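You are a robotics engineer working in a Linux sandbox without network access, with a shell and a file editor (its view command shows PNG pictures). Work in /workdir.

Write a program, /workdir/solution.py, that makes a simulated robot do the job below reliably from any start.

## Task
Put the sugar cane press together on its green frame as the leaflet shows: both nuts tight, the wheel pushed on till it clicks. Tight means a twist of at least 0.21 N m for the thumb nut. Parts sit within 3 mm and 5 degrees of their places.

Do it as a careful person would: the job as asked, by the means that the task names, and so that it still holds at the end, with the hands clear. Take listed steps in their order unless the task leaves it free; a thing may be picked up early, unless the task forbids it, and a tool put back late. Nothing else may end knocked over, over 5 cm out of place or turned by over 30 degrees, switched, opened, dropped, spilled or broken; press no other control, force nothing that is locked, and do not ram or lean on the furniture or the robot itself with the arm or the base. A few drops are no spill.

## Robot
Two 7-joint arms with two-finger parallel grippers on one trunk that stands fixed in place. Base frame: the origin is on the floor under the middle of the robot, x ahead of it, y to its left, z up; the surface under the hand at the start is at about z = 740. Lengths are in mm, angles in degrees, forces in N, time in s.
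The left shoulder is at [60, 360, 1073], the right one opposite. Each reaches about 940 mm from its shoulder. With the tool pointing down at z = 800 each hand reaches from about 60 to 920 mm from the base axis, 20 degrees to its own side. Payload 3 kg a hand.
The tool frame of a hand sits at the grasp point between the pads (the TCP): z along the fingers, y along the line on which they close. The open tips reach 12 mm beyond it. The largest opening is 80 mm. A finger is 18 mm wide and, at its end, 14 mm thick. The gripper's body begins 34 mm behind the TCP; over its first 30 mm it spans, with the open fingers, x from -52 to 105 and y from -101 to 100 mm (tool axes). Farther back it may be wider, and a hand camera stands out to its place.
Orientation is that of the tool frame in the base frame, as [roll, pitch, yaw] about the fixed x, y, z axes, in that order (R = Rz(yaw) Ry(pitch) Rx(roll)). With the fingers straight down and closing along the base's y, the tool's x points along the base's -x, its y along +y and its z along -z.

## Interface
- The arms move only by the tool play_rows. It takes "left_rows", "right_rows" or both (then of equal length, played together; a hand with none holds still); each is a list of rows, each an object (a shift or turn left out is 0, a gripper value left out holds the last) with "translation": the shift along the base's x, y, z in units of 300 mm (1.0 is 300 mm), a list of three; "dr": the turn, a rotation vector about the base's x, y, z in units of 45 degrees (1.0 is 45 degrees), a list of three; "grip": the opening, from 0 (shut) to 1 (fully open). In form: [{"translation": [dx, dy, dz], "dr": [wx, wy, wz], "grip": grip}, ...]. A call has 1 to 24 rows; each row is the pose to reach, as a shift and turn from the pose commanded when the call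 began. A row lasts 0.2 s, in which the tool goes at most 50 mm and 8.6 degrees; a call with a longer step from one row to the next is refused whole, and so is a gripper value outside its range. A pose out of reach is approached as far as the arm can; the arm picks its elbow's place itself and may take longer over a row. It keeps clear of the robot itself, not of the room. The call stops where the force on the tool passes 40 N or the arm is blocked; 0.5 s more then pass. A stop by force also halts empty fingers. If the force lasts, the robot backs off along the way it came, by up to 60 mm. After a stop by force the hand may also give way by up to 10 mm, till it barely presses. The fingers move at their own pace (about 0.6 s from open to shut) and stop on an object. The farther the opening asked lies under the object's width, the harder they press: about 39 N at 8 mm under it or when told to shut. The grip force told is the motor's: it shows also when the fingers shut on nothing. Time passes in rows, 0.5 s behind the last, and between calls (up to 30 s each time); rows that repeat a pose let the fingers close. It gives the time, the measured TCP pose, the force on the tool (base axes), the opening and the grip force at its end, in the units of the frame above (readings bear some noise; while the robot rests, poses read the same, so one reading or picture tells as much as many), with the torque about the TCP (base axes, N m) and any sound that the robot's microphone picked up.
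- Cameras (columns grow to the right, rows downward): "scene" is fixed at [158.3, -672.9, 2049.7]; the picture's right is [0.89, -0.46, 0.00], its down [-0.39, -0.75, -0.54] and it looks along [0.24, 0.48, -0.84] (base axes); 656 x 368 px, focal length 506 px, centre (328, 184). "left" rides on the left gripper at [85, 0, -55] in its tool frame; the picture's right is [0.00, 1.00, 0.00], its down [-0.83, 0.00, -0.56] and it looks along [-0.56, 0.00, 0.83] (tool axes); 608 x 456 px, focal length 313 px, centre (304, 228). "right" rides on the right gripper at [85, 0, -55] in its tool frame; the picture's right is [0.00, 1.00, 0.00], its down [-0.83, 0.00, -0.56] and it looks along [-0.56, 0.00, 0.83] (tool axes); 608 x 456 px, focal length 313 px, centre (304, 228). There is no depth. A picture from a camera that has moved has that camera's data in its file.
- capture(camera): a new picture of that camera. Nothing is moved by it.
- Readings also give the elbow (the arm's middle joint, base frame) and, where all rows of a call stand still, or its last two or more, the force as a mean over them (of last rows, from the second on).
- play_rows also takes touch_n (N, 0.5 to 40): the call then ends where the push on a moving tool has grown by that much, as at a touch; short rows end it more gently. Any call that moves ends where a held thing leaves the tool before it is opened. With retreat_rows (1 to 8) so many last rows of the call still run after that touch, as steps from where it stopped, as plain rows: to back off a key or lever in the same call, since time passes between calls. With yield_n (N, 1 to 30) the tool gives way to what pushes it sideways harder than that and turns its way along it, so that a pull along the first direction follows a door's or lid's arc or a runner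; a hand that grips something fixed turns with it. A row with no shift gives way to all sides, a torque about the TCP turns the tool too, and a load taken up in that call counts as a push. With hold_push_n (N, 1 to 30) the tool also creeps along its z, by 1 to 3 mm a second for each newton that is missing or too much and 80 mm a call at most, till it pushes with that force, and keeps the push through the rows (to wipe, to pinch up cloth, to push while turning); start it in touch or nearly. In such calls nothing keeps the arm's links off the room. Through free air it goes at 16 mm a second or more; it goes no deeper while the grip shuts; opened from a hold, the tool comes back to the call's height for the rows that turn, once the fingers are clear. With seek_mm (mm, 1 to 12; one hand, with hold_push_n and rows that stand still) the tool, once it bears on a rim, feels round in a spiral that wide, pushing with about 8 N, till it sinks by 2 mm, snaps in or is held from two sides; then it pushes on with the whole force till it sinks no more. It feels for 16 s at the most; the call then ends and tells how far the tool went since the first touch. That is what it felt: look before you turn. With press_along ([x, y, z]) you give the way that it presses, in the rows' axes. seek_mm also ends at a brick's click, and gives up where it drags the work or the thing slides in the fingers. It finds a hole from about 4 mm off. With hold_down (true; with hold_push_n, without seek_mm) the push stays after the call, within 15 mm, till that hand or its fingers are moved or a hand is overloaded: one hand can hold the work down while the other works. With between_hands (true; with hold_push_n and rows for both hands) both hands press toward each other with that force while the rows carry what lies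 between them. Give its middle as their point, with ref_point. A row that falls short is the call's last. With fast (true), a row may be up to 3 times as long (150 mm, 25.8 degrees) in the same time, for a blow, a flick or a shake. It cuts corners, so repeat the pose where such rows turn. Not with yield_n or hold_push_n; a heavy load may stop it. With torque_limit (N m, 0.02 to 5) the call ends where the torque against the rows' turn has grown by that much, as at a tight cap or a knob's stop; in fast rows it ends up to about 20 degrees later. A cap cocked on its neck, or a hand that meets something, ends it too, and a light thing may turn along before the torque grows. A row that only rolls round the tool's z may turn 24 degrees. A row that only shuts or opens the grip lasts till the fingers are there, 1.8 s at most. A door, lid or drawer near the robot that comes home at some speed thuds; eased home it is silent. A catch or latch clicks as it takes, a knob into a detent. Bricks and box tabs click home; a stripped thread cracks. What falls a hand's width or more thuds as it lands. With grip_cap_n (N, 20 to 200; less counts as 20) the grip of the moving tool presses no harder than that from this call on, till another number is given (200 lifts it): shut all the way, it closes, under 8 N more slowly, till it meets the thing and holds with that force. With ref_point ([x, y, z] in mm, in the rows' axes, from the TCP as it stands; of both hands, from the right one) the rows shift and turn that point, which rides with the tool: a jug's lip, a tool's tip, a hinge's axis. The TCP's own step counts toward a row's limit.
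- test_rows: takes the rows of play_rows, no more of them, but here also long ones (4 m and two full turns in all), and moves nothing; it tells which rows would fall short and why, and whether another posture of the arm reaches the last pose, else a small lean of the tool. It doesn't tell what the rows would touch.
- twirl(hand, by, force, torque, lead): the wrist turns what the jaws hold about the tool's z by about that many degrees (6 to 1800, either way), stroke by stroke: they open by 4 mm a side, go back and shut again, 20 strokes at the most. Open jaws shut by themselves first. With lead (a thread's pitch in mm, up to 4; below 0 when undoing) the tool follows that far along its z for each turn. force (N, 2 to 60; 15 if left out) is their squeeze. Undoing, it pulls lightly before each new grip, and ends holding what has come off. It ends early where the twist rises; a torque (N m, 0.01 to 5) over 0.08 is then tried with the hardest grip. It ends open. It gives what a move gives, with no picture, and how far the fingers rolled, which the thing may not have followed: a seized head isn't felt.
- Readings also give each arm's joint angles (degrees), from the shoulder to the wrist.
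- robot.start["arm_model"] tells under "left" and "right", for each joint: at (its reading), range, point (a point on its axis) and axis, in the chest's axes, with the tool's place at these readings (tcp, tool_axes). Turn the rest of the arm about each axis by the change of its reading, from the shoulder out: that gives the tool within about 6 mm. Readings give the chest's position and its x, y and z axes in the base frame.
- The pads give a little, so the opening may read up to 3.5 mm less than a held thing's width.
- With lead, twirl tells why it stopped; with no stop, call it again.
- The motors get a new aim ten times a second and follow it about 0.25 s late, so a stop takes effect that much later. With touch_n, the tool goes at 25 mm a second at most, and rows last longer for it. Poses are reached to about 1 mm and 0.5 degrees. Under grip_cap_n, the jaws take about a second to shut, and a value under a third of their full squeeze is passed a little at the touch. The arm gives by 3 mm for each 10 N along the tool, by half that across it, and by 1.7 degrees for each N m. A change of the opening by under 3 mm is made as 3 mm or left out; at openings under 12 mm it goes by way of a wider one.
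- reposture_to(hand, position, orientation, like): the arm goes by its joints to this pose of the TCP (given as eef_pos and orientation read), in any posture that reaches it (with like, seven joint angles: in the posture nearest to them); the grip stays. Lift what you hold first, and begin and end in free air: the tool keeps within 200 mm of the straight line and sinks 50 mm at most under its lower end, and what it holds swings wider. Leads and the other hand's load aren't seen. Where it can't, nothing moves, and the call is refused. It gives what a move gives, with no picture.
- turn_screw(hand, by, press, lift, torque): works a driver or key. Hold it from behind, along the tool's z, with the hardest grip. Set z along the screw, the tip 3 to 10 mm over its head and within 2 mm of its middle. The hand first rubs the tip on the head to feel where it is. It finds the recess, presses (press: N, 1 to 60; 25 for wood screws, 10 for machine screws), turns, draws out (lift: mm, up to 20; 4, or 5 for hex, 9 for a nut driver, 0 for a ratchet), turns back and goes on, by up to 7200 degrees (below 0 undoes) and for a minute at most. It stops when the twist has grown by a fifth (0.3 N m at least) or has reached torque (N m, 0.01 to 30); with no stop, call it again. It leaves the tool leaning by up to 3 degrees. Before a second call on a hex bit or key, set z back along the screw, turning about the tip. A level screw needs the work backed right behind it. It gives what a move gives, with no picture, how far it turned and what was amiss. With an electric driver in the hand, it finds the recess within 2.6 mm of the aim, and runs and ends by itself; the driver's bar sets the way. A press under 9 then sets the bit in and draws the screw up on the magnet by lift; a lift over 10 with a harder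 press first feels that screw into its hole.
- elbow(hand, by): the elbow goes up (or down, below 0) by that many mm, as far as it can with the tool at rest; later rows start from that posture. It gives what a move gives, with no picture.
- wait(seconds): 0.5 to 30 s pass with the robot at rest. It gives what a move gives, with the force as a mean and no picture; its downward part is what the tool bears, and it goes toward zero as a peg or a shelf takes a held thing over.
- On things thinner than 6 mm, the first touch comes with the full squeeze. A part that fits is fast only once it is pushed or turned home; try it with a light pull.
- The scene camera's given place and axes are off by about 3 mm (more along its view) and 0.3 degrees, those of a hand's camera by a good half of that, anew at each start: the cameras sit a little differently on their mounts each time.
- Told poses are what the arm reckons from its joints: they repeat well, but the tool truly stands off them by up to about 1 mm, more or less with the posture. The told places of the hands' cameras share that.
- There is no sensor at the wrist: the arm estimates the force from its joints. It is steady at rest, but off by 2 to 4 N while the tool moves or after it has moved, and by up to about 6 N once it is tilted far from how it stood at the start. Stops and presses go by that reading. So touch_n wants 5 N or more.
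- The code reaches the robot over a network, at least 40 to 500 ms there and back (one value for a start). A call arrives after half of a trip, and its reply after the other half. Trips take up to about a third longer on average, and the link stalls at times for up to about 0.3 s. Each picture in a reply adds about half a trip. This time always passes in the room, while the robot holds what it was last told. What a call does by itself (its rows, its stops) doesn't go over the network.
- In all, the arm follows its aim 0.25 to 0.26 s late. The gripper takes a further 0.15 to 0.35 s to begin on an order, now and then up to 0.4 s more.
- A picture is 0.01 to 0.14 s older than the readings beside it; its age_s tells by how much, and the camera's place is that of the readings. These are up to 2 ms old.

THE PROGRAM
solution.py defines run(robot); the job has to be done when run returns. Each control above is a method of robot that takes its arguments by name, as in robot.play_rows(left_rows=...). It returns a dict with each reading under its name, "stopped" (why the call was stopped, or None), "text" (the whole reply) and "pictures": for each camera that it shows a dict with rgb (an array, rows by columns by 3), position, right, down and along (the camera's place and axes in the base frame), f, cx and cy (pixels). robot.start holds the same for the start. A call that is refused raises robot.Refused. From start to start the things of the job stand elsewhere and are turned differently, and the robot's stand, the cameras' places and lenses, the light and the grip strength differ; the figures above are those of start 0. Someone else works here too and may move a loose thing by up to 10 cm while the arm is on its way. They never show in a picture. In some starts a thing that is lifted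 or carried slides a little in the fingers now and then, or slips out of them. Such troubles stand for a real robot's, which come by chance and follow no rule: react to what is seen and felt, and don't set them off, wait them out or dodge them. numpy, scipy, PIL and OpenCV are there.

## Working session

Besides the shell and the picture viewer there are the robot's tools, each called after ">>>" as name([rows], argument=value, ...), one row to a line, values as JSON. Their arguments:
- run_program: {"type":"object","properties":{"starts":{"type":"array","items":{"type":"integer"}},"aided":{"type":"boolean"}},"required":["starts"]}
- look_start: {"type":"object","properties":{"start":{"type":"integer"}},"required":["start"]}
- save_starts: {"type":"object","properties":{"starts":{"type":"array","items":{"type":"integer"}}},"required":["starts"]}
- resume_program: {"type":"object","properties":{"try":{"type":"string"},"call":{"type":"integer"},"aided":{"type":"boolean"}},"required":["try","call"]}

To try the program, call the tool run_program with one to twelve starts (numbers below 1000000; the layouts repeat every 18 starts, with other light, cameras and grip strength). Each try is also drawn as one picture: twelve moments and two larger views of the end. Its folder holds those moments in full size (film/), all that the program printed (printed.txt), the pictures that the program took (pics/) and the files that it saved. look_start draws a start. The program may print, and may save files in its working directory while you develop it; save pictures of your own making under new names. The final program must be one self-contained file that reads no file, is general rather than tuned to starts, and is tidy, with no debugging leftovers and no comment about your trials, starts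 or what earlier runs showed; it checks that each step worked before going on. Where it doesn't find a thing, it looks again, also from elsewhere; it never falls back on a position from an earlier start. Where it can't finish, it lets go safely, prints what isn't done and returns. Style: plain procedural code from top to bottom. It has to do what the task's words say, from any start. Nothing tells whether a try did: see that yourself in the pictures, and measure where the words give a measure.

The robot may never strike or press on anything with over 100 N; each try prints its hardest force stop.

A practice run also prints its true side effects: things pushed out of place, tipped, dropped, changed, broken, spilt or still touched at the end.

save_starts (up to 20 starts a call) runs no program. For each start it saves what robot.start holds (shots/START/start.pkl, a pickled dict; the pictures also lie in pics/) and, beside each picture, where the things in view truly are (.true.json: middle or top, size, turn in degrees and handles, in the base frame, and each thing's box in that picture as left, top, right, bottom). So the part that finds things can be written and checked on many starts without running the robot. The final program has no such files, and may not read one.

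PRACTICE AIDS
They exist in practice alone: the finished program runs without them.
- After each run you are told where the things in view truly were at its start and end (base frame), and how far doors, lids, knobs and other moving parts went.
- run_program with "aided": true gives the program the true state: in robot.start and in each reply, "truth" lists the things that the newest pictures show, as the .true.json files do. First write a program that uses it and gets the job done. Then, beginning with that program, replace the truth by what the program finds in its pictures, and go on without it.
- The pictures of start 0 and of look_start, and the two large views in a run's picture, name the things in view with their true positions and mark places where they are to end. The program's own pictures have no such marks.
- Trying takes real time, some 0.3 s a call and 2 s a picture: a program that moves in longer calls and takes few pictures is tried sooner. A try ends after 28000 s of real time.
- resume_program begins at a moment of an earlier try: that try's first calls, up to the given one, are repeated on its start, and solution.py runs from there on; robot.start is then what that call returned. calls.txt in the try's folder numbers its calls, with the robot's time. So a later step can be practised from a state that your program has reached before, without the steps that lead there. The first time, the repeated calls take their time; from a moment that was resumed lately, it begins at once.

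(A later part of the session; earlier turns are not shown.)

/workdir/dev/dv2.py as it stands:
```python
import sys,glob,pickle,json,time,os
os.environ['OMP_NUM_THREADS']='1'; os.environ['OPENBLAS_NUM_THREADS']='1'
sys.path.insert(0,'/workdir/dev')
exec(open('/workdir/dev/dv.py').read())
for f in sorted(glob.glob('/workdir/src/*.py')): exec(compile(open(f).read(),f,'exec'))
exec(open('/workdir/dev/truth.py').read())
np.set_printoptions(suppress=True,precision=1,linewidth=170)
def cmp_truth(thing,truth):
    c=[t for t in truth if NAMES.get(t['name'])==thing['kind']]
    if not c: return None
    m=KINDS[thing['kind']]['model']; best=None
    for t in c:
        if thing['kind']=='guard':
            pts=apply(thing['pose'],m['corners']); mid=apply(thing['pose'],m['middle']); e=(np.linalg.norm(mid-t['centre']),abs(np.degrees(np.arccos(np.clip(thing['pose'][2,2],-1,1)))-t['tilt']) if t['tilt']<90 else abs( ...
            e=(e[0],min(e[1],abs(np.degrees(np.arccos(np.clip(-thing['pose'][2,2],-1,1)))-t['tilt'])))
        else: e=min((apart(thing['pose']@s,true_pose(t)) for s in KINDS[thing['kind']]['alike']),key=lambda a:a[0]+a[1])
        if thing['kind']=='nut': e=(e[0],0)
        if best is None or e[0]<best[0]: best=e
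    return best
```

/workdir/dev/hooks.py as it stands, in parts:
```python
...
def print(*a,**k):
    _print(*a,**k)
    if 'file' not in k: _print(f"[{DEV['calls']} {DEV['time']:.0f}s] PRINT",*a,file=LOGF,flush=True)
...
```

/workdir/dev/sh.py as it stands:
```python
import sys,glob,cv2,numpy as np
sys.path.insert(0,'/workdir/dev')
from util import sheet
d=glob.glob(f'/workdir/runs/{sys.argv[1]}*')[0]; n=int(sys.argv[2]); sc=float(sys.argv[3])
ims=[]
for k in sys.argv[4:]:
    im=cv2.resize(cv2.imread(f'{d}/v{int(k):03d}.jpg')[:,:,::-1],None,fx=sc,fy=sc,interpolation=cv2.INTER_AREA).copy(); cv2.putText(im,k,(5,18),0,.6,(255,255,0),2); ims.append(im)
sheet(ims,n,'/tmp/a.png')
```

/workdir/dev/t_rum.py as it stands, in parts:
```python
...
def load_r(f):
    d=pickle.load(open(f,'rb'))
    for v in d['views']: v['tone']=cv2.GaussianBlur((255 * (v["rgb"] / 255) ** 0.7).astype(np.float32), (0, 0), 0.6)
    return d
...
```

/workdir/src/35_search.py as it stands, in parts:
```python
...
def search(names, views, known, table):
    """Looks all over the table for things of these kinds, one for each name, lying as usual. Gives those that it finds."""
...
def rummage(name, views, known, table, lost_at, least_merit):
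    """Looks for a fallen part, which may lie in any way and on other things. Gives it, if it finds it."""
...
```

>>> resume_program(try="024_start71", call=140, aided=true)

```text
start 71: the program ran to its end; ended at 312 s after 3 calls; force stops 1, the hardest at 47 N; side effects: none; picture: runs/025_start71/film.png
truly, at the start (base frame, mm): juice pan middle [303.0, 284.0, 755.0], turned -54.0 degrees; strainer middle [340.0, 472.0, 758.0], turned 138.0 degrees; plain roller middle [494.0, 380.0, 776.0], turned -92.0 degrees; drive roller middle [571.0, 364.0, 776.0], turned -92.0 degrees; bronze bearing middle [540.0, 212.0, 764.0], turned 37.0 degrees; nylon bearing middle [449.0, -78.0, 755.0], turned -130.0 degrees; bronze bearing middle [594.0, 90.0, 764.0], turned 38.0 degrees; nylon bearing middle [300.0, 35.0, 755.0], turned -8.0 degrees; finger guard middle [543.0, -28.0, 753.0], turned -177.0 degrees; top plate middle [273.0, -300.0, 754.0], turned -89.0 degrees; thumb nut middle [291.0, 88.0, 748.0], turned 11.0 degrees; thumb nut middle [347.0, -36.0, 748.0], turned 140.0 degrees; hand wheel middle [418.0, -247.0, 772.0], turned -60.0 degrees; roller rest middle [532.0, 362.0, 759.0], turned -92.0 degrees; guard stand middle [550.0, -240.0, 754.0], turned -90.0 degrees; leaflet middle [761.0, 43.0, 873.0], turned -89.0 degrees
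truly, at the end (base frame, mm): juice pan middle [429.0, 89.0, 767.0], turned -90.0 degrees; strainer middle [429.0, 91.0, 774.0], turned 90.0 degrees; plain roller middle [494.0, 380.0, 776.0], turned -92.0 degrees; drive roller middle [571.0, 364.0, 776.0], turned -92.0 degrees; bronze bearing middle [696.0, 343.0, 764.0], turned 46.0 degrees; nylon bearing middle [449.0, -78.0, 755.0], turned -130.0 degrees; bronze bearing middle [594.0, 90.0, 764.0], turned 38.0 degrees; nylon bearing middle [300.0, 35.0, 755.0], turned -8.0 degrees; finger guard middle [708.0, -392.0, 753.0], turned 135.0 degrees; top plate middle [273.0, -300.0, 754.0], turned -89.0 degrees; thumb nut middle [291.0, 88.0, 748.0], turned 11.0 degrees; thumb nut middle [347.0, -36.0, 748.0], turned 140.0 degrees; hand wheel middle [418.0, -247.0, 772.0], turned -60.0 degrees; roller rest middle [532.0, 362.0, 759.0], turned -92.0 degrees; leaflet middle [761.0, 43.0, 873.0], turned -89.0 degrees; guard stand middle [550.0, -240.0, 754.0], turned -90.0 degrees
[ 13.6  10.1  18.3 149.3 -64.9  13.8   3.8] [[ -0.    1.    0.3 -51.4]
 [  1.    0.    0.    0.3]
 [  0.    0.3  -1.  103. ]
 [  0.    0.    0.    1. ]] [[ -0.    1.    0.3 -51.6]
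 [  1.   -0.    0.    0. ]
 [  0.    0.3  -1.  102.9]
 [  0.    0.    0.    1. ]]
leg 17 [  0.   2.   4.   4.  59.  19. -35.]
[  8.   7.  10.  13.  12.   7.   2.  -2.  -6.  -7. -12.] [82. 82. 82. 81. 78. 74. 71. 67. 63. 59. 55.]
[ 8.  7.  6.  6.  7.  8.  8.  9. 10. 11. 12. 13. 13. 14. 15. 14. 12. 11. 10.  8.  7.  5.  4.  3.  2.  1.  0. -1. -2. -3. -4. -5. -6. -7. -8.] [82. 82. 82. 82. 82. 82. 82. 82. 82. 82. 82. 82. 81. 81. 80. 79. 78. 77. 76. 75. 74. 74. 73. 72. 71. 70. 69. 68. 67. 66. 65. 64. 63. 62. 61.]
leg 21 [-31. -50. -10. -12.  17.  29. -72.]
[-22. -22. -21. -12.  -5. -10.  10.  30.  35.  35.  35.  35.  35.] [ 32.  32.  41.  55.  74.  94. 300. 320. 340. 360. 379. 379. 380.]
[-22. -22. -22. -22. -22. -22. -22. -21. -21. -19. -16. -14. -12.  -9.  -7.  -6.  -5.  -8. -11. -14. -10.  -5.   0.   5.  10.  15.  20.  25.  30.  35.  35.  35.  35.  35.  35.  35.  35.  35.  35.
  35.  35.  35.  35.] [ 32.  31.  31.  31.  32.  34.  36.  38.  41.  44.  48.  51.  55.  60.  64.  69.  74.  79.  84.  89.  94. 285. 290. 295. 300. 305. 310. 315. 320. 325. 330. 335. 340. 345. 350. 355. 360. 365. 370.
 376. 379. 379. 379.]
leg 17 [ -1.  34.   8.  23.   8. -56.  -6.]
[35. 35. 35. 35. 35. 35. 35. 35. 35. 35. 35.] [385. 389. 392. 395. 398. 401. 404. 404. 404. 386. 367.]
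[35. 35. 35. 35. 35. 35. 35. 35. 35. 35. 35. 35. 35. 35. 35. 35. 35. 35. 35. 35. 35. 35. 35. 35. 35. 35. 35. 35. 35. 35. 35. 35. 35. 35. 35.] [385. 386. 387. 388. 389. 390. 390. 391. 392. 393. 394. 394. 395. 396. 397. 397. 398. 399. 400. 400. 401. 402. 402. 403. 404. 404. 405. 404. 404. 404. 404. 404. 404. 401. 396.]
the arm was stopped: stopped (left hand): the force on the tool passed its limit at 47 N (the readings are from after the stop); the commanded pose is now the measured one [ 14.8  11.1  21.7 150.1 -23.2  30.4 -22.7] [[ -0.2   1.   -0.  -91. ]
 [  1.    0.2   0.2  33.1]
 [  0.2  -0.   -1.   75.9]
 [  0.    0.    0.    1. ]]
```

```bash
cd /workdir; cat src/25_kinds.py; sed -n 30,140p src/65_look.py
```

```text
def resting(model, tip=np.eye(4), height=0.0):
    """The pose of a thing that is tipped like this and lies on the table (or so far above it), over the origin."""
    x, y, _ = apply(tip, model["middle"])
    return shift(-x, -y, height - apply(tip, model["corners"])[:, 2].min()) @ tip


def kind(model, colour, alike=(), tips=(), lies=((np.eye(4), 0),), play=0.5, accent=None, faces_robot=False):
    """alike: the turns that leave it looking the same. lies: how it usually lies, as (tip, height over the table);
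    tips: how it may lie after a fall. play: how many degrees and mm it may be off such a pose.
    accent: a second colour and the places that have it."""
    rests = [resting(model, *lie) for lie in lies]
    sizes = [ConvexHull(piece).area for piece in model["pieces"]]
    places = np.vstack([thinned(hull_skin(0.6 * piece + 0.4 * piece.mean(0), 3), 1 + int(60 * size / sum(sizes)))
                        for piece, size in zip(model["pieces"], sizes)])
    if accent:
        places = places[np.linalg.norm(places - accent[1].mean(0), axis=1) > 22]
    return dict(model=model, colour=colour, paint=[(colour, places)] + [accent] * bool(accent), alike=[np.eye(4), *alike],
                rests=rests, falls=rests + [resting(model, tip) for tip in tips], play=play, faces_robot=faces_robot)


def catalogue():
    half, gear = turn(z=180), lathe([(19, 105)], 1, sides=12)
    over = shift(z=24) @ turn(x=180) @ shift(z=-24)
    down, up = turn(y=-90), turn(y=90)
    guard_lies = [(down, 0), (up, 0), (np.eye(4), 0), (turn(y=20) @ down, 0), (turn(x=18) @ down, 0), (up, 25),
                  (turn(y=15) @ up, 0), (turn(x=15) @ up, 0), (np.eye(4), 10)]
    on_rest, rolled = [(np.eye(4), 10)], [turn(y=a) for a in range(15, 360, 15)]
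    return {
        "frame": kind(frame_shape(), "green", faces_robot=True),
        "leaflet": kind(leaflet_shape(), "pale", faces_robot=True),
        "rest": kind(rest_shape(), "wood", alike=[half]),
        "stand": kind(stand_shape(), "wood", alike=[half]),
        "pan": kind(pan_shape(), "pale", [half], [turn(x=180)]),
        "strainer": kind(strainer_shape(), "pale", [half], [turn(y=160)]),
        "plain roller": kind(roller_shape(81), "pale", rolled, [np.eye(4)], on_rest, accent=("brass", gear)),
        "drive roller": kind(roller_shape(85, [[(4, -106), (6, -103), (6, -85)]]), "pale", rolled, [np.eye(4)], on_rest,
                             accent=("dark", gear)),
        "bronze bearing": kind(bearing_shape(48, 7, 41), "brass", [half, over, half @ over], [turn(x=90), turn(y=90)]),
        "nylon bearing": kind(bearing_shape(29, 9, 29), "pale", [half], [turn(x=90), turn(y=90), turn(x=180)]),
        "guard": kind(guard_shape(), "red", alike=[turn(x=180)], lies=guard_lies, tips=[turn(x=90)], play=12),
        "top plate": kind(plate_shape(), "green", [half], [turn(x=180), turn(y=147)]),
        "nut": kind(nut_shape(), "brass", [turn(z=a) for a in range(30, 360, 30)], [turn(x=180), turn(x=90)]),
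        "wheel": kind(wheel_shape(), "red", tips=[turn(y=158)], accent=("wood", lathe([(5, 45), (5, 60)], at=(70, 0, 0), sides=6))),
    }


KINDS = catalogue()
    travel(cell, arm, postures[costs.argmin()])
    if arm["opening"] < 75:
        set_jaws(cell, arm, 80)
    return [look(cell, arm)]


def fit_best(model, pose, guesses, views, freedom, reaches, others=(), pivot=None, expected=0):
    """The best fit from these guesses of how far the pose is off; the first of them is favoured a little."""
    fits = [fit(model, pose, views, freedom, reaches, others, pivot, guess, expected) for guess in guesses]
    return fits[np.argmax([share + 0.03 * (k == 0) for k, (_, share) in enumerate(fits)])]


def neighbours(cell, thing):
    return models_of(other for other in cell["things"] if other is not thing)


def find_again(cell, thing, views):
    """Sets a lying thing's pose by these views. Tells whether it is still there."""
    what = KINDS[thing["kind"]]
    guesses = [shift(*off) for off in (0 * X, 4 * X, -4 * X, 4 * Y, -4 * Y)]
    freedom = np.maximum(lying_freedom(max(what["play"], 3 * thing["fallen"]), 5), (0, 0, 1.5, 0, 0, 0))
    pose, share = fit_best(what["model"], thing["pose"], guesses, views, freedom, (8, 5, 3, 2, 1.5), neighbours(cell, thing))
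    LOGFIT(cell, "again", thing, pose, share, views[-1])  #dbg
    if share > 0.3:
        thing["pose"] = pose
    return share > 0.3


def missing(cell, names):
    """The names, each as often as a thing of that kind is not known."""
    return [name for name in sorted(set(names))
            for _ in range(max(PARTS.count(name), 1) - sum(thing["kind"] == name for thing in cell["things"]))]


def take_stock(cell, views, least_merit=0.3):
    """Forgets the loose things that the views show to be gone, and looks in the views for all that isn't known."""
    for thing in loose_things(cell, ["rest", "stand", *PARTS]):
        model, others = KINDS[thing["kind"]]["model"], neighbours(cell, thing)
        clear = [view for view in views if sight(model, thing["pose"], view, others) > 0.6]
        if clear and not find_again(cell, thing, clear):
            forget(cell, thing)
    for name in missing(cell, cell["fallen"]):
        LOGRUMMAGE(cell, name, views)  #dbg
        cell["things"] += rummage(name, views, cell["things"], cell["table"], cell["lost"]["pose"][:3, 3], least_merit)
        LOGFOUND(cell, name, views)  #dbg
    for group in LOOK_ALIKES:
        names = missing(cell, set(group) - cell["fallen"])
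        if names:
            found = search(names, views, cell["things"], cell["table"])  #dbg
            for thing in found: LOGFIT(cell, "found", thing, thing["pose"], thing["merit"], None)  #dbg
            cell["things"] += found; continue  #dbg
            cell["things"] += search(names, views, cell["things"], cell["table"])


def loose_things(cell, names):
    held = [id(arm["load"]) for arm in cell["arms"].values()]
    return [thing for thing in cell["things"] if thing["kind"] in names and not thing["seated"] and id(thing) not in held]


def arms_in_turn(cell):
    """The arm that is out, then the other."""
    return sorted(cell["arms"].values(), key=lambda arm: -np.abs(arm["posture"] - arm["home"]).max())


def views_of_table(cell, x, y, distance):
    """Views of the table's far and near part on either side, centred so far from the frame."""
    frame = cell["frame"]["pose"]
    return [view for arm in arms_in_turn(cell) for ahead, lean in ((x + 230, 20), (x, 0))
            for view in look_down(cell, arm, frame[0, 3] + ahead, frame[1, 3] + arm["side"] * y, distance, lean)]


def views_about(cell, spot, distance):
    """Views of a spot from above, from the front and from either side, each by the arm of the side that it is taken from."""
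    slants = [(0, 0, 0), (30, -50, 140), (30, 50, -140), (35, 0, 0)]
    return [view for arm in arms_in_turn(cell) for lean, yaw, aside in slants if (spot[1] + aside > 0) == (arm["side"] > 0)
            for view in look_down(cell, arm, spot[0], spot[1], distance, lean, yaw)]


def set_frame(cell, pose):
    cell["frame"]["pose"] = pose
    cell["table"] = dict(z=pose[2, 3], low=pose[:2, 3] + (-265, -603), high=pose[:2, 3] + (445, 605))


def survey(cell):
    """Finds the frame, and then the things on the table about it."""
    for x, y in ((560, 0), (480, -120), (620, 100)):
        views = look_down(cell, cell["arms"]["right"], x, y, 540, 10)
        found = search(["frame"], views, [], dict(cell["table"], low=(200, -350), high=(900, 350)))
        if found:
            break
    else:
        raise Setback("the green frame is not to be seen")
    cell["frame"] = dict(found[0], seated=True)
    cell.update(things=[cell["frame"]], lost=dict(cell["frame"], kind=None))
    set_frame(cell, found[0]["pose"])
    views += views_of_table(cell, *SPREADS[0])
    set_frame(cell, fit(KINDS["frame"]["model"], found[0]["pose"], views, np.array([8, 8, 8, 0.1, 0.1, 3]))[0])
    take_stock(cell, views)
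    for spread in SPREADS[1:3]:
        if missing(cell, sum(LOOK_ALIKES, [])):
            take_stock(cell, views + views_of_table(cell, *spread))


def look_for(cell, name, attempt):
    """Looks for a part: about the spot where the last was lost, then over the table, from other places at each attempt."""
    views = views_about(cell, cell["lost"]["pose"][:3, 3], (370, 430, 330)[attempt % 3])
    take_stock(cell, views, 0.5)
    if missing(cell, [name]):
        take_stock(cell, views + views_of_table(cell, *SPREADS[attempt % 4]))
    cell["fallen"].update(missing(cell, [name]))
    cell["lost"] = dict(cell["lost"], kind=None)
```

```bash
cd /workdir && for r in 024_start70 024_start72; do grep -n -E "guard" runs/$r/log.txt | cut -c1-170 | head -32; echo; done
```

```text
2:[12 18s] found guard [ 636.1 -142.9  794.2] 0.75
17:[12 18s] PLAN guard r#2 c1.7 o14 b110 t7 ASIDE r#2 c13.4 o14 b110 t45 cpu56
18:[16 55s]   again guard [-1.6 -0.6  2.5 -0.3  1.2  0.2] 0.88 true[ 1.2 -0.5  0.6] tilt6
19:[16 55s]   again guard [-0.  -0.   0.1 -0.   0.   0. ] 0.88 true[ 1.2 -0.5  0.5] tilt6
20:[18 60s]   again guard [ 0.2 -1.3  1.  -0.   0.  -0. ] 0.81 true[ 1.   0.8 -0.5] tilt6
21:[18 60s]   again guard [-0.   0.7 -0.2  0.5  0.  -0.1] 0.79 true[ 1.1  0.2 -0.3] tilt6
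22:[22 65s]   hold guard [ 0.1 -0.1  0.1 -0.1 -0.1  0. ] 0.66 true[ 0.7 -1.1 -0.8] tilt6
23:[36 84s]   hold guard [-0.3 -0.   0.3 -0.1 -0.4  0.1] 0.64 true[ 1.   0.7 -0. ] tilt45
25:[41 93s]   again guard [-0.9 -1.3  3.3  2.3 -1.8 -0.8] 0.15 true[ -9.1   0.9 -18.5] tilt90
26:[41 93s] PRINT Setback: the guard is not where it was put.
29:[48 102s] RUMMAGE guard NONE 97s
44:[57 143s] RUMMAGE guard [ 239.7 -480.2   11.1] up [-1.   0.1  0.1] 0.44 true[-3.5  1.1 -8.1] tilt90 95s
209:[321 647s] PLAN guard r#31 c5.6 o14 b50 t21 > r#31 c5.1 o14 b110 t75 cpu415
210:[325 655s]   again guard [ 4.2  0.3  2.3  0.9 -0.8  1.7] 0.27 true[ -7.5   1.  -10.4] tilt90
211:[325 655s] PRINT Setback: the guard is not where it was.
213:[332 662s] RUMMAGE guard NONE 88s
219:[342 705s] RUMMAGE guard [ 238.2 -487.1   15. ] up [-1.   0.1  0.1] 0.46 true[ -2.3   8.  -12. ] tilt90 85s
220:[342 705s] PRINT Setback: the guard is out of reach.
221:[349 745s] RUMMAGE guard [ 236.4 -479.6   22.4] up [1. 0. 0.] 0.67 true[-1.1 -0.3  2.5] tilt90 28s
222:[349 745s] PLAN guard r#86 c3.3 o9 b110 t15 HAND l#2 c4.0 o5 b110 t0 cpu641
223:[352 778s]   again guard [-0.9  0.5  1.3  0.4  0.2  0.1] 0.73 true[-0.2 -0.9  1.2] tilt90
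224:[352 778s]   again guard [-0. -0.  0.  0.  0.  0.] 0.73 true[-0.2 -0.9  1.2] tilt90
225:[354 783s]   again guard [-1.1 -0.3  0.3  0.  -0.2  0.1] 0.73 true[ 0.9 -0.6  0.8] tilt90
226:[354 783s]   again guard [ 0.9  0.3 -0.3 -0.3 -0.  -0.1] 0.64 true[-0.1 -0.8  1.1] tilt90
227:[358 789s]   hold guard [-0.5  0.  -0.2 -0.1 -0.1 -0.3] 0.45 true[ 0.6 -1.9  0.7] tilt90
228:[369 803s]   hold guard [-0.3  0.   0.4 -0.  -0.2 -0.6] 0.57 true[ 1.7 -0.4  1.1] tilt128
229:[371 809s]   hold guard [-0.6 -0.1  0.5 -0.1 -0.4 -0.4] 0.73 true[ 1.1 -1.6  0. ] tilt128
230:[378 820s]   hold guard [ 0. -0.  0.  0.  0.  0.] 0.57 true[ 1.2 -1.  -1. ] tilt128
231:[389 836s]   hold guard [ 0.5  0.   0.4 -0.  -0.7  0.2] 0.58 true[-0.1  1.7 -1.2] tilt179
233:[391 838s]   hold guard [ 0. -0.  0.  0. -0.  0.] 0.58 true[ 0.1  2.  -1.4] tilt179
235:[394 842s]   hold guard [ 0. -0.  0. -0. -0.  0.] 0.6 true[-0.1  2.3 -1.1] tilt179
240:[403 855s]   seat guard [ 0.   0.   0.2 -0.1 -0.7  0. ] 0.78 true[-0.9 -0.9  1.3] tilt180

3:[12 19s] found guard [702.1   9.8 763.9] 0.72
17:[12 19s] PLAN guard l#95 c4.4 o9 b50 t16 ASIDE l#95 c14.3 o9 b110 t30 cpu57
18:[16 54s]   again guard [ 1.   1.7 -0.1 -0.3 -0.3 -0.1] 0.82 true[-0.  -0.4  0.3] tilt90
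19:[16 54s]   again guard [ 0.  0. -0.  0. -0.  0.] 0.82 true[-0.  -0.4  0.3] tilt90
20:[18 56s]   again guard [-0.   0.1 -0.1  0.2 -0.1 -0.1] 0.69 true[-0.  -0.5  0.4] tilt90
21:[18 56s]   again guard [ 0.  -0.   0.  -0.1  0.1  0. ] 0.74 true[-0.  -0.5  0.4] tilt90
22:[22 62s]   hold guard [ 0. -0.  0.  0. -0.  0.] 0.27 true[-2.1 -0.2  0.9] tilt90
23:[26 80s]   hold guard [-0.3  0.2  0.9  0.3  0.5 -0.8] 0.51 true[-0.7  1.3  1. ] tilt135
25:[31 90s]   again guard [-0.3  7.7  0.8 -4.1 -2.6  1. ] 0.16 true[  0.1 -12.  -16.4] tilt90
26:[31 90s] PRINT Setback: the guard is not where it was put.
33:[40 105s] RUMMAGE guard [ 95.9 473.6  22.5] up [ 1. -0. -0.] 0.68 true[-0.8  1.5  2.8] tilt90 36s
172:[271 566s] PLAN guard l#86 c2.8 o9 b110 t14 HAND r#7 c3.7 o9 b110 t0 cpu254
173:[275 585s]   again guard [ 0.3  1.4  2.1 -0.   0.2 -0.4] 0.86 true[-1.1  0.1  0.7] tilt90
174:[275 585s]   again guard [ 0.  0.  0.  0.  0. -0.] 0.86 true[-1.1  0.1  0.7] tilt90
175:[277 590s]   again guard [-0.1 -0.1  0.2 -0.3 -0.2  0.1] 0.8 true[-1.1  0.2  0.5] tilt90
176:[277 590s]   again guard [ 0.   0.1  0.   0.1 -0.  -0. ] 0.82 true[-1.1  0.1  0.5] tilt90
177:[281 596s]   hold guard [-0.4 -0.1 -0.1  0.3 -0.3 -0.1] 0.56 true[-2.  -0.1  0.2] tilt90
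178:[292 611s]   hold guard [-0.   0.  -0.   0.1  0.  -0.2] 0.58 true[-1.4 -0.2  0.9] tilt158
179:[294 617s]   hold guard [-0.  0.  0. -0. -0. -0.] 0.6 true[-1.7 -0.2  0.9] tilt158
180:[301 629s]   hold guard [-0.9  0.   0.1  0.  -0.7  0. ] 0.75 true[0.1 0.7 1.4] tilt158
181:[312 648s]   hold guard [ 0. -0.  0. -0. -0.  0.] 0.68 true[0.7 1.3 0.2] tilt179
183:[315 652s]   hold guard [-0.  -0.1  0.2  0.   0.1 -0.1] 0.73 true[0.5 0.8 1.4] tilt180
188:[324 667s]   seat guard [ 0.1 -0.3 -0.1  0.4 -0.6  0.1] 0.86 true[-0.7  0.5  1.2] tilt180
```

```bash
cd /workdir && sed -n 120,258p src/35_search.py; cat dev/t_rum.py
```

```text
                    + [np.dstack([view["colours"][colour] * view["free"], view["free"]]) for colour, _ in what["paint"]])
    for rest in rests:
        tries = []
        period = 360 / sum(abs(rest[2, :3] @ (same[:3, :3] @ rest[2, :3]) - 1) < 0.01 for same in what["alike"])
        for yaw in np.arange(-30, 31, turn_step) if what["faces_robot"] else np.arange(0, period, turn_step):
            pose = shift(spot[0], spot[1], table["z"]) @ turn(z=yaw) @ rest
            skin = apply(pose, thinned(model["skin"], 40)) + grid[:, None]
            offsets = np.c_[grid[:, :2], np.sort(ground(table, skin) - skin[..., 2])[:, -4].clip(0)]
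            sums = np.zeros((len(maps[0]), len(offsets), 2))
            for view, (edge_map, *paint_maps) in zip(views, maps):
                points, tangents = (thinned(rows, 90) for rows in visible_edges(model, shift(*np.median(offsets, 0)) @ pose, view))
                if len(points):
                    along = unit(project(view, apply(pose, points + tangents)) - project(view, apply(pose, points)))
                    seen = sample(edge_map, project(view, apply(pose, points) + offsets[:, None]), cv2.BORDER_CONSTANT)
                    agree = seen[..., 0] * (along[:, 1] ** 2 - along[:, 0] ** 2) - seen[..., 1] * 2 * along[:, 0] * along[:, 1]
                    sums[0] += np.c_[agree.mean(1), seen[..., 2].mean(1)]
                for k, (paint_map, (_, places)) in enumerate(zip(paint_maps, what["paint"])):
                    sums[k + 1] += sample(paint_map, project(view, apply(pose, places) + offsets[:, None]), cv2.BORDER_CONSTANT).mean(1)
            means = sums[..., 0] / (sums[..., 1] + 0.3)
            merit = means[0] + 0.5 * means[1:].mean(0)
            tries.append((merit.max(), shift(*offsets[merit.argmax()]) @ pose))
        found += sorted(tries, key=lambda entry: -entry[0])[:3 if len(rests) < 12 else 1]
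    return [pose for _, pose in sorted(found, key=lambda entry: -entry[0])]


def colour_share(what, pose, views):
    """How well the colours that the views show at this pose agree with the kind's (0 to 1)."""
    shares = []
    for colour, places in what["paint"]:
        total = sum(sample(np.dstack([v["colours"][colour] * v["free"], v["free"]]), project(v, apply(pose, places))[None],
                           cv2.BORDER_CONSTANT)[0].mean(0) for v in views)
        shares.append(total[0] / (total[1] + 0.1))
    return min(shares)


def lying_freedom(play, off):
    """How far a thing that lies on the table may be off its pose, along and about the base's axes."""
    return np.array([off, off, play, play, play, off])


def offer_for(name, pose, share, views):
    """A pose that has been fitted for a thing of this kind, with its merit by edges and colours."""
    return dict(kind=name, pose=pose, merit=share * ramp(colour_share(KINDS[name], pose, views), 0.1, 0.5), seated=False, fallen=False)


def offers_at(name, spot, views, known, table, rests, play):
    """The likeliest ways in which a thing of this kind may lie near the spot."""
    what, near = KINDS[name], shown_by(views, spot)[:3]
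    model = dict(what["model"], edges=thinned(what["model"]["edges"], 900))
    reaches = (8, 6, 4, 3, 2, 1.5) if model["radius"] > 40 else (3, 3, 2, 1.5)
    return [offer_for(name, *fit(model, pose, near, lying_freedom(play, 10), reaches, models_of(known)), near)
            for pose in (scan(what, near, spot, table, rests)[:min(3 * len(rests), 20)] if near else [])]


def offers_about(offer, views, known):
    """Fits that begin a little off this offer."""
    model, near = KINDS[offer["kind"]]["model"], shown_by(views, offer["pose"][:3, 3])[:4]
    guesses = [shift(x, y) @ turn(z=yaw) for x, y, yaw in box((0, 4, -4), (0, 4, -4), (0, 4, -4))]
    fits = [fit(model, offer["pose"], near, lying_freedom(10, 10), (6, 4, 3, 2, 1.5), models_of(known), None, guess) for guess in guesses]
    return [offer_for(offer["kind"], pose, share, near) for pose, share in fits if share]


def search(names, views, known, table):
    """Looks all over the table for things of these kinds, one for each name, lying as usual. Gives those that it finds."""
    views, table, offers = [unexplained(view, known, table) for view in views], with_relief(table, []), []
    for name in sorted(set(names)):
        for spot in likely_spots(KINDS[name], views, table, len(names) + 3):
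            offers += offers_at(name, spot, views, known, table, KINDS[name]["rests"], KINDS[name]["play"])
    found, wanted = [], list(names)
    for offer in sorted(offers, key=lambda offer: -offer["merit"]):
        if offer["merit"] > 0.3 and offer["kind"] in wanted and not any(overlap(offer, other, -1) for other in found + known):
            wanted.remove(offer["kind"])
            found.append(offer)
    return found + (search(wanted, views, known + found, table) if found and wanted else [])


def any_lies(what):
    """Poses with every side of the thing upward, about 20 degrees apart."""
    ups = []
    for tilt in range(0, 181, 20):
        for yaw in np.linspace(0, 360, 1 + int(18 * np.sin(np.radians(tilt))), endpoint=False):
            tip = turn(x=tilt) @ turn(z=yaw)
            if all(up[2, :3] @ same[:3, :3] @ tip[2, :3] < 0.975 for up in ups for same in what["alike"]):
                ups.append(tip)
    return [resting(what["model"], tip) for tip in ups]


def rummage(name, views, known, table, lost_at, least_merit):
    """Looks for a fallen part, which may lie in any way and on other things. Gives it, if it finds it."""
    what, flat, heaped = KINDS[name], with_relief(table, []), with_relief(table, known)
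    same_colour = [thing for thing in known if KINDS[thing["kind"]]["colour"] == what["colour"]]
    spots = [(spot, surface) for covers, surface in ((known, flat), (same_colour, heaped))
             for spot in likely_spots(what, [unexplained(view, covers, table) for view in views], surface, 3)]
    steps = np.arange(-4, 5) * scan_offsets(what["model"])[-1] * 2
    tiles = np.array([tile + lost_at for tile in box(steps, steps, (0,)) if np.linalg.norm(tile) < 150])
    tiles[:, 2] = ground(with_relief(table, same_colour), tiles[None])[0]
    spots += [(tile, heaped) for tile in tiles if tile[2] > table["z"] + 3 or np.allclose(tile[:2], lost_at[:2])]
    views, best = [unexplained(without_known_edges(view, known), [], table) for view in views], dict(merit=0.2)
    for rests, count in ((what["falls"], len(spots)), (any_lies(what), 3)):
        merits = []
        for spot, surface in spots[:count]:
            offers = [credited(offer, views, known, heaped) for offer in offers_at(name, spot, views, known, surface, rests, 10)]
            merits.append(max([offer["merit"] for offer in offers], default=0))
            best = max([best, *offers], key=lambda offer: offer["merit"])
            LOGOFFER(spot, offers)  #dbg
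        if best["merit"] > 0.6:
            break
        spots = [spots[k] for k in np.argsort(merits)[::-1]]
    for _ in range(2 * ("pose" in best)):
        best = max([best] + [credited(offer, views, known, heaped) for offer in offers_about(best, views, known)], key=lambda offer: offer["merit"])
    return [best] if best["merit"] > least_merit else []


def credited(thing, views, known, table):
    """An offer for a fallen part, its merit cut to what can be believed: to nothing if the part would float or be inside
    something, to less if it would be upside down or if little of it would show."""
    (model, pose), = models_of([thing])
    skin = apply(pose, model["skin"])
    sunk, afloat = table["z"] - skin[:, 2].min(), (skin[:, 2] - ground(table, skin[None])[0]).min()
    if sunk > 4 or afloat > 5 or any(overlap(thing, other, 1.5) for other in known):
        return dict(thing, merit=0.0)
    upright = max(rest[2, :3] @ same[:3, :3] @ pose[2, :3] for rest in KINDS[thing["kind"]]["rests"] for same in KINDS[thing["kind"]]["alike"])
    shown = sum(sight(model, pose, view, models_of(known)) for view in shown_by(views, apply(pose, model["middle"]))[:3])
    return dict(thing, merit=thing["merit"] * (0.9 + 0.1 * upright) * ramp(np.float64(shown), 0.4, 1.5), fallen=True)


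def sight(model, pose, view, others):
    """The share that the view shows of those of the model's edges that face it."""
    everywhere = dict(view, f=view["f"] / 20, blind=0 * view["blind"])
    return in_front(view, model, pose) and len(visible_edges(model, pose, view, others)[0]) / (len(visible_edges(model, pose, everywhere)[0]) + 1)


def overlap(one, other, depth):
    """Whether two things would be in one another, deeper than so many mm."""
    (model, pose), (other_model, other_pose) = sorted(models_of([one, other]), key=lambda entry: entry[0]["radius"])
    if depth < 0 and {one["kind"], other["kind"]} <= {"pan", "strainer"}:
        return np.linalg.norm(pose[:2, 3] - other_pose[:2, 3]) < 60
    points = apply(inverse(other_pose) @ pose, thinned(model["skin"], 300))
    return np.mean(depth_in(other_model["solids"], points) > depth) > 0.15
exec(open('/workdir/dev/dv2.py').read())
def LOGOFFER(spot,offers): pass
def load_r(f):
    d=pickle.load(open(f,'rb'))
    for v in d['views']: v['tone']=cv2.GaussianBlur((255 * (v["rgb"] / 255) ** 0.7).astype(np.float32), (0, 0), 0.6)
    return d
if __name__=='__main__':
  for f in sys.argv[1:]:
    d=load_r(f); t0=time.time(); r=rummage(d['name'],d['views'],d['known'],d['table'],d['lost_at'],.3)
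    tr=[(np.round(t['centre']).tolist(),t['tilt']) for t in d['truth'] if NAMES.get(t['name'])==d['name']]
    print(f[5:],d['name'],len(d['views']),[(apply(t['pose'],KINDS[d['name']]['model']['middle']).round(),t['pose'][2,:3],round(t['merit'],2)) for t in r],'true',tr,f'{time.time()-t0:.0f}s',flush=True)
```

```bash
cd /workdir && python dev/sh.py 024_start70 3 0.47 41 44 46 48 325 342 2>&1 | tail -3; ls runs/024_start70/r*.pkl
```

```text
runs/024_start70/r048.pkl
runs/024_start70/r057.pkl
runs/024_start70/r332.pkl
runs/024_start70/r342.pkl
runs/024_start70/r349.pkl
```

```bash
cd /workdir && cat > /tmp/t2.py <<'E'
exec(open('/workdir/dev/t_rum.py').read().split("if __name__")[0])
d=load_r('/workdir/runs/024_start70/r048.pkl'); 
ims=[cv2.resize(v['rgb'][::-1,::-1],None,fx=.6,fy=.6) for v in d['views']]
from PIL import Image; Image.fromarray(np.hstack(ims)).save('/tmp/a.png')
print(d['lost_at'],[(t['centre'],t['tilt']) for t in d['truth'] if 'guard' in t['name']])
def LOGOFFER(spot,offers): print(spot,[(round(o['merit'],2),o['pose'][2,:3].round(1).tolist()) for o in sorted(offers,key=lambda o:-o['merit'])[:3]])
t0=time.time(); r=search(['guard'],d['views'],d['known'],d['table']); print([(o['merit'],o['pose'][:3,3],o['pose'][2,:3]) for o in r],time.time()-t0)
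t0=time.time(); r=rummage('guard',d['views'],d['known'],d['table'],d['lost_at'],.3); print([(o['merit'],o['pose'][:3,3],o['pose'][2,:3]) for o in r],time.time()-t0)
E
python /tmp/t2.py; sed -n 100,120p src/35_search.py
```

```text
[ 917.5 -489.1  776.2] [([900.0, -489.0, 753.0], 90), ([750.0, -340.0, 754.0], 0)]
[(np.float64(0.7519809022788254), array([ 901.3, -489.1,  759.7]), array([ 1.,  0., -0.]))] 14.955487728118896
[ 906.9 -497.   753.5] [(0.0, [1.0, -0.0, 0.0]), (0.0, [1.0, 0.0, -0.0]), (0.0, [-1.0, -0.0, 0.0])]
[ 894.9 -433.   753.5] [(0.0, [1.0, 0.0, -0.0]), (0.0, [-1.0, -0.0, 0.0]), (0.0, [1.0, -0.0, 0.0])]
[ 866.9 -549.   753.5] [(np.float64(0.43), [-1.0, 0.1, 0.1]), (np.float64(0.39), [-1.0, 0.2, 0.1]), (np.float64(0.31), [-0.9, 0.1, -0.4])]
[ 906.9 -497.   753.5] [(0.0, [1.0, -0.0, 0.0]), (0.0, [1.0, 0.0, -0.0]), (0.0, [-1.0, -0.0, 0.0])]
[ 894.9 -433.   753.5] [(0.0, [1.0, 0.0, -0.0]), (0.0, [-1.0, -0.0, 0.0]), (0.0, [1.0, -0.0, 0.0])]
[ 866.9 -549.   753.5] [(np.float64(0.43), [-1.0, 0.1, 0.1]), (np.float64(0.39), [-1.0, 0.2, 0.1]), (np.float64(0.31), [-0.9, 0.1, -0.4])]
[ 917.5 -489.1  740. ] [(0.0, [1.0, -0.0, 0.0]), (0.0, [1.0, 0.0, -0.0]), (0.0, [-1.0, 0.0, -0.0])]
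[ 866.9 -549.   753.5] [(np.float64(0.45), [-1.0, 0.1, 0.1]), (np.float64(0.44), [-1.0, -0.1, -0.1]), (np.float64(0.33), [1.0, -0.1, 0.0])]
[ 866.9 -549.   753.5] [(np.float64(0.45), [-1.0, 0.1, 0.1]), (np.float64(0.44), [-1.0, -0.1, -0.1]), (np.float64(0.33), [1.0, -0.1, 0.0])]
[ 917.5 -489.1  740. ] [(np.float64(0.31), [0.3, -0.9, 0.3]), (np.float64(0.3), [0.5, 0.3, 0.8]), (np.float64(0.28), [-0.3, 0.9, 0.3])]
[(np.float64(0.45102277291915616), array([ 902.7, -496.6,  755. ]), array([-1. ,  0.1,  0.1]))] 85.58863472938538
    while len(spots) < count and merit.max() > 0.05:
        i, j = np.unravel_index(merit.argmax(), merit.shape)
        spots.append(plane[i, j])
        merit[np.linalg.norm(plane - plane[i, j], axis=2) < min(0.8 * model["radius"], 65)] = 0
    return spots


def scan_offsets(model):
    step, count = np.clip(model["radius"] / 10, 2.5, 10), max(6, int(model["radius"] / 17))
    return np.arange(-count, count + 1) * step


def scan(what, views, spot, table, rests):
    """Tries the ways that the thing can lie, at all headings, round about the spot. Gives the poses, the best first."""
    model, steps = dict(what["model"], edges=thinned(what["model"]["edges"], 400)), scan_offsets(what["model"])
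    grid, turn_step, maps, found = box(steps, steps, (0,)), np.clip(700 / model["radius"], 3, 15), [], []
    for view in views:
        blur = 0.5 * (steps[1] - steps[0]) * view["f"] / np.linalg.norm(view["pose"][:3, 3] - spot)
        directions = cv2.GaussianBlur(view["directions"] * view["free"][..., None], (0, 0), blur) * max(1, blur / 1.3)
        maps.append([np.dstack([directions, view["free"]])]
                    + [np.dstack([view["colours"][colour] * view["free"], view["free"]]) for colour, _ in what["paint"]])
```

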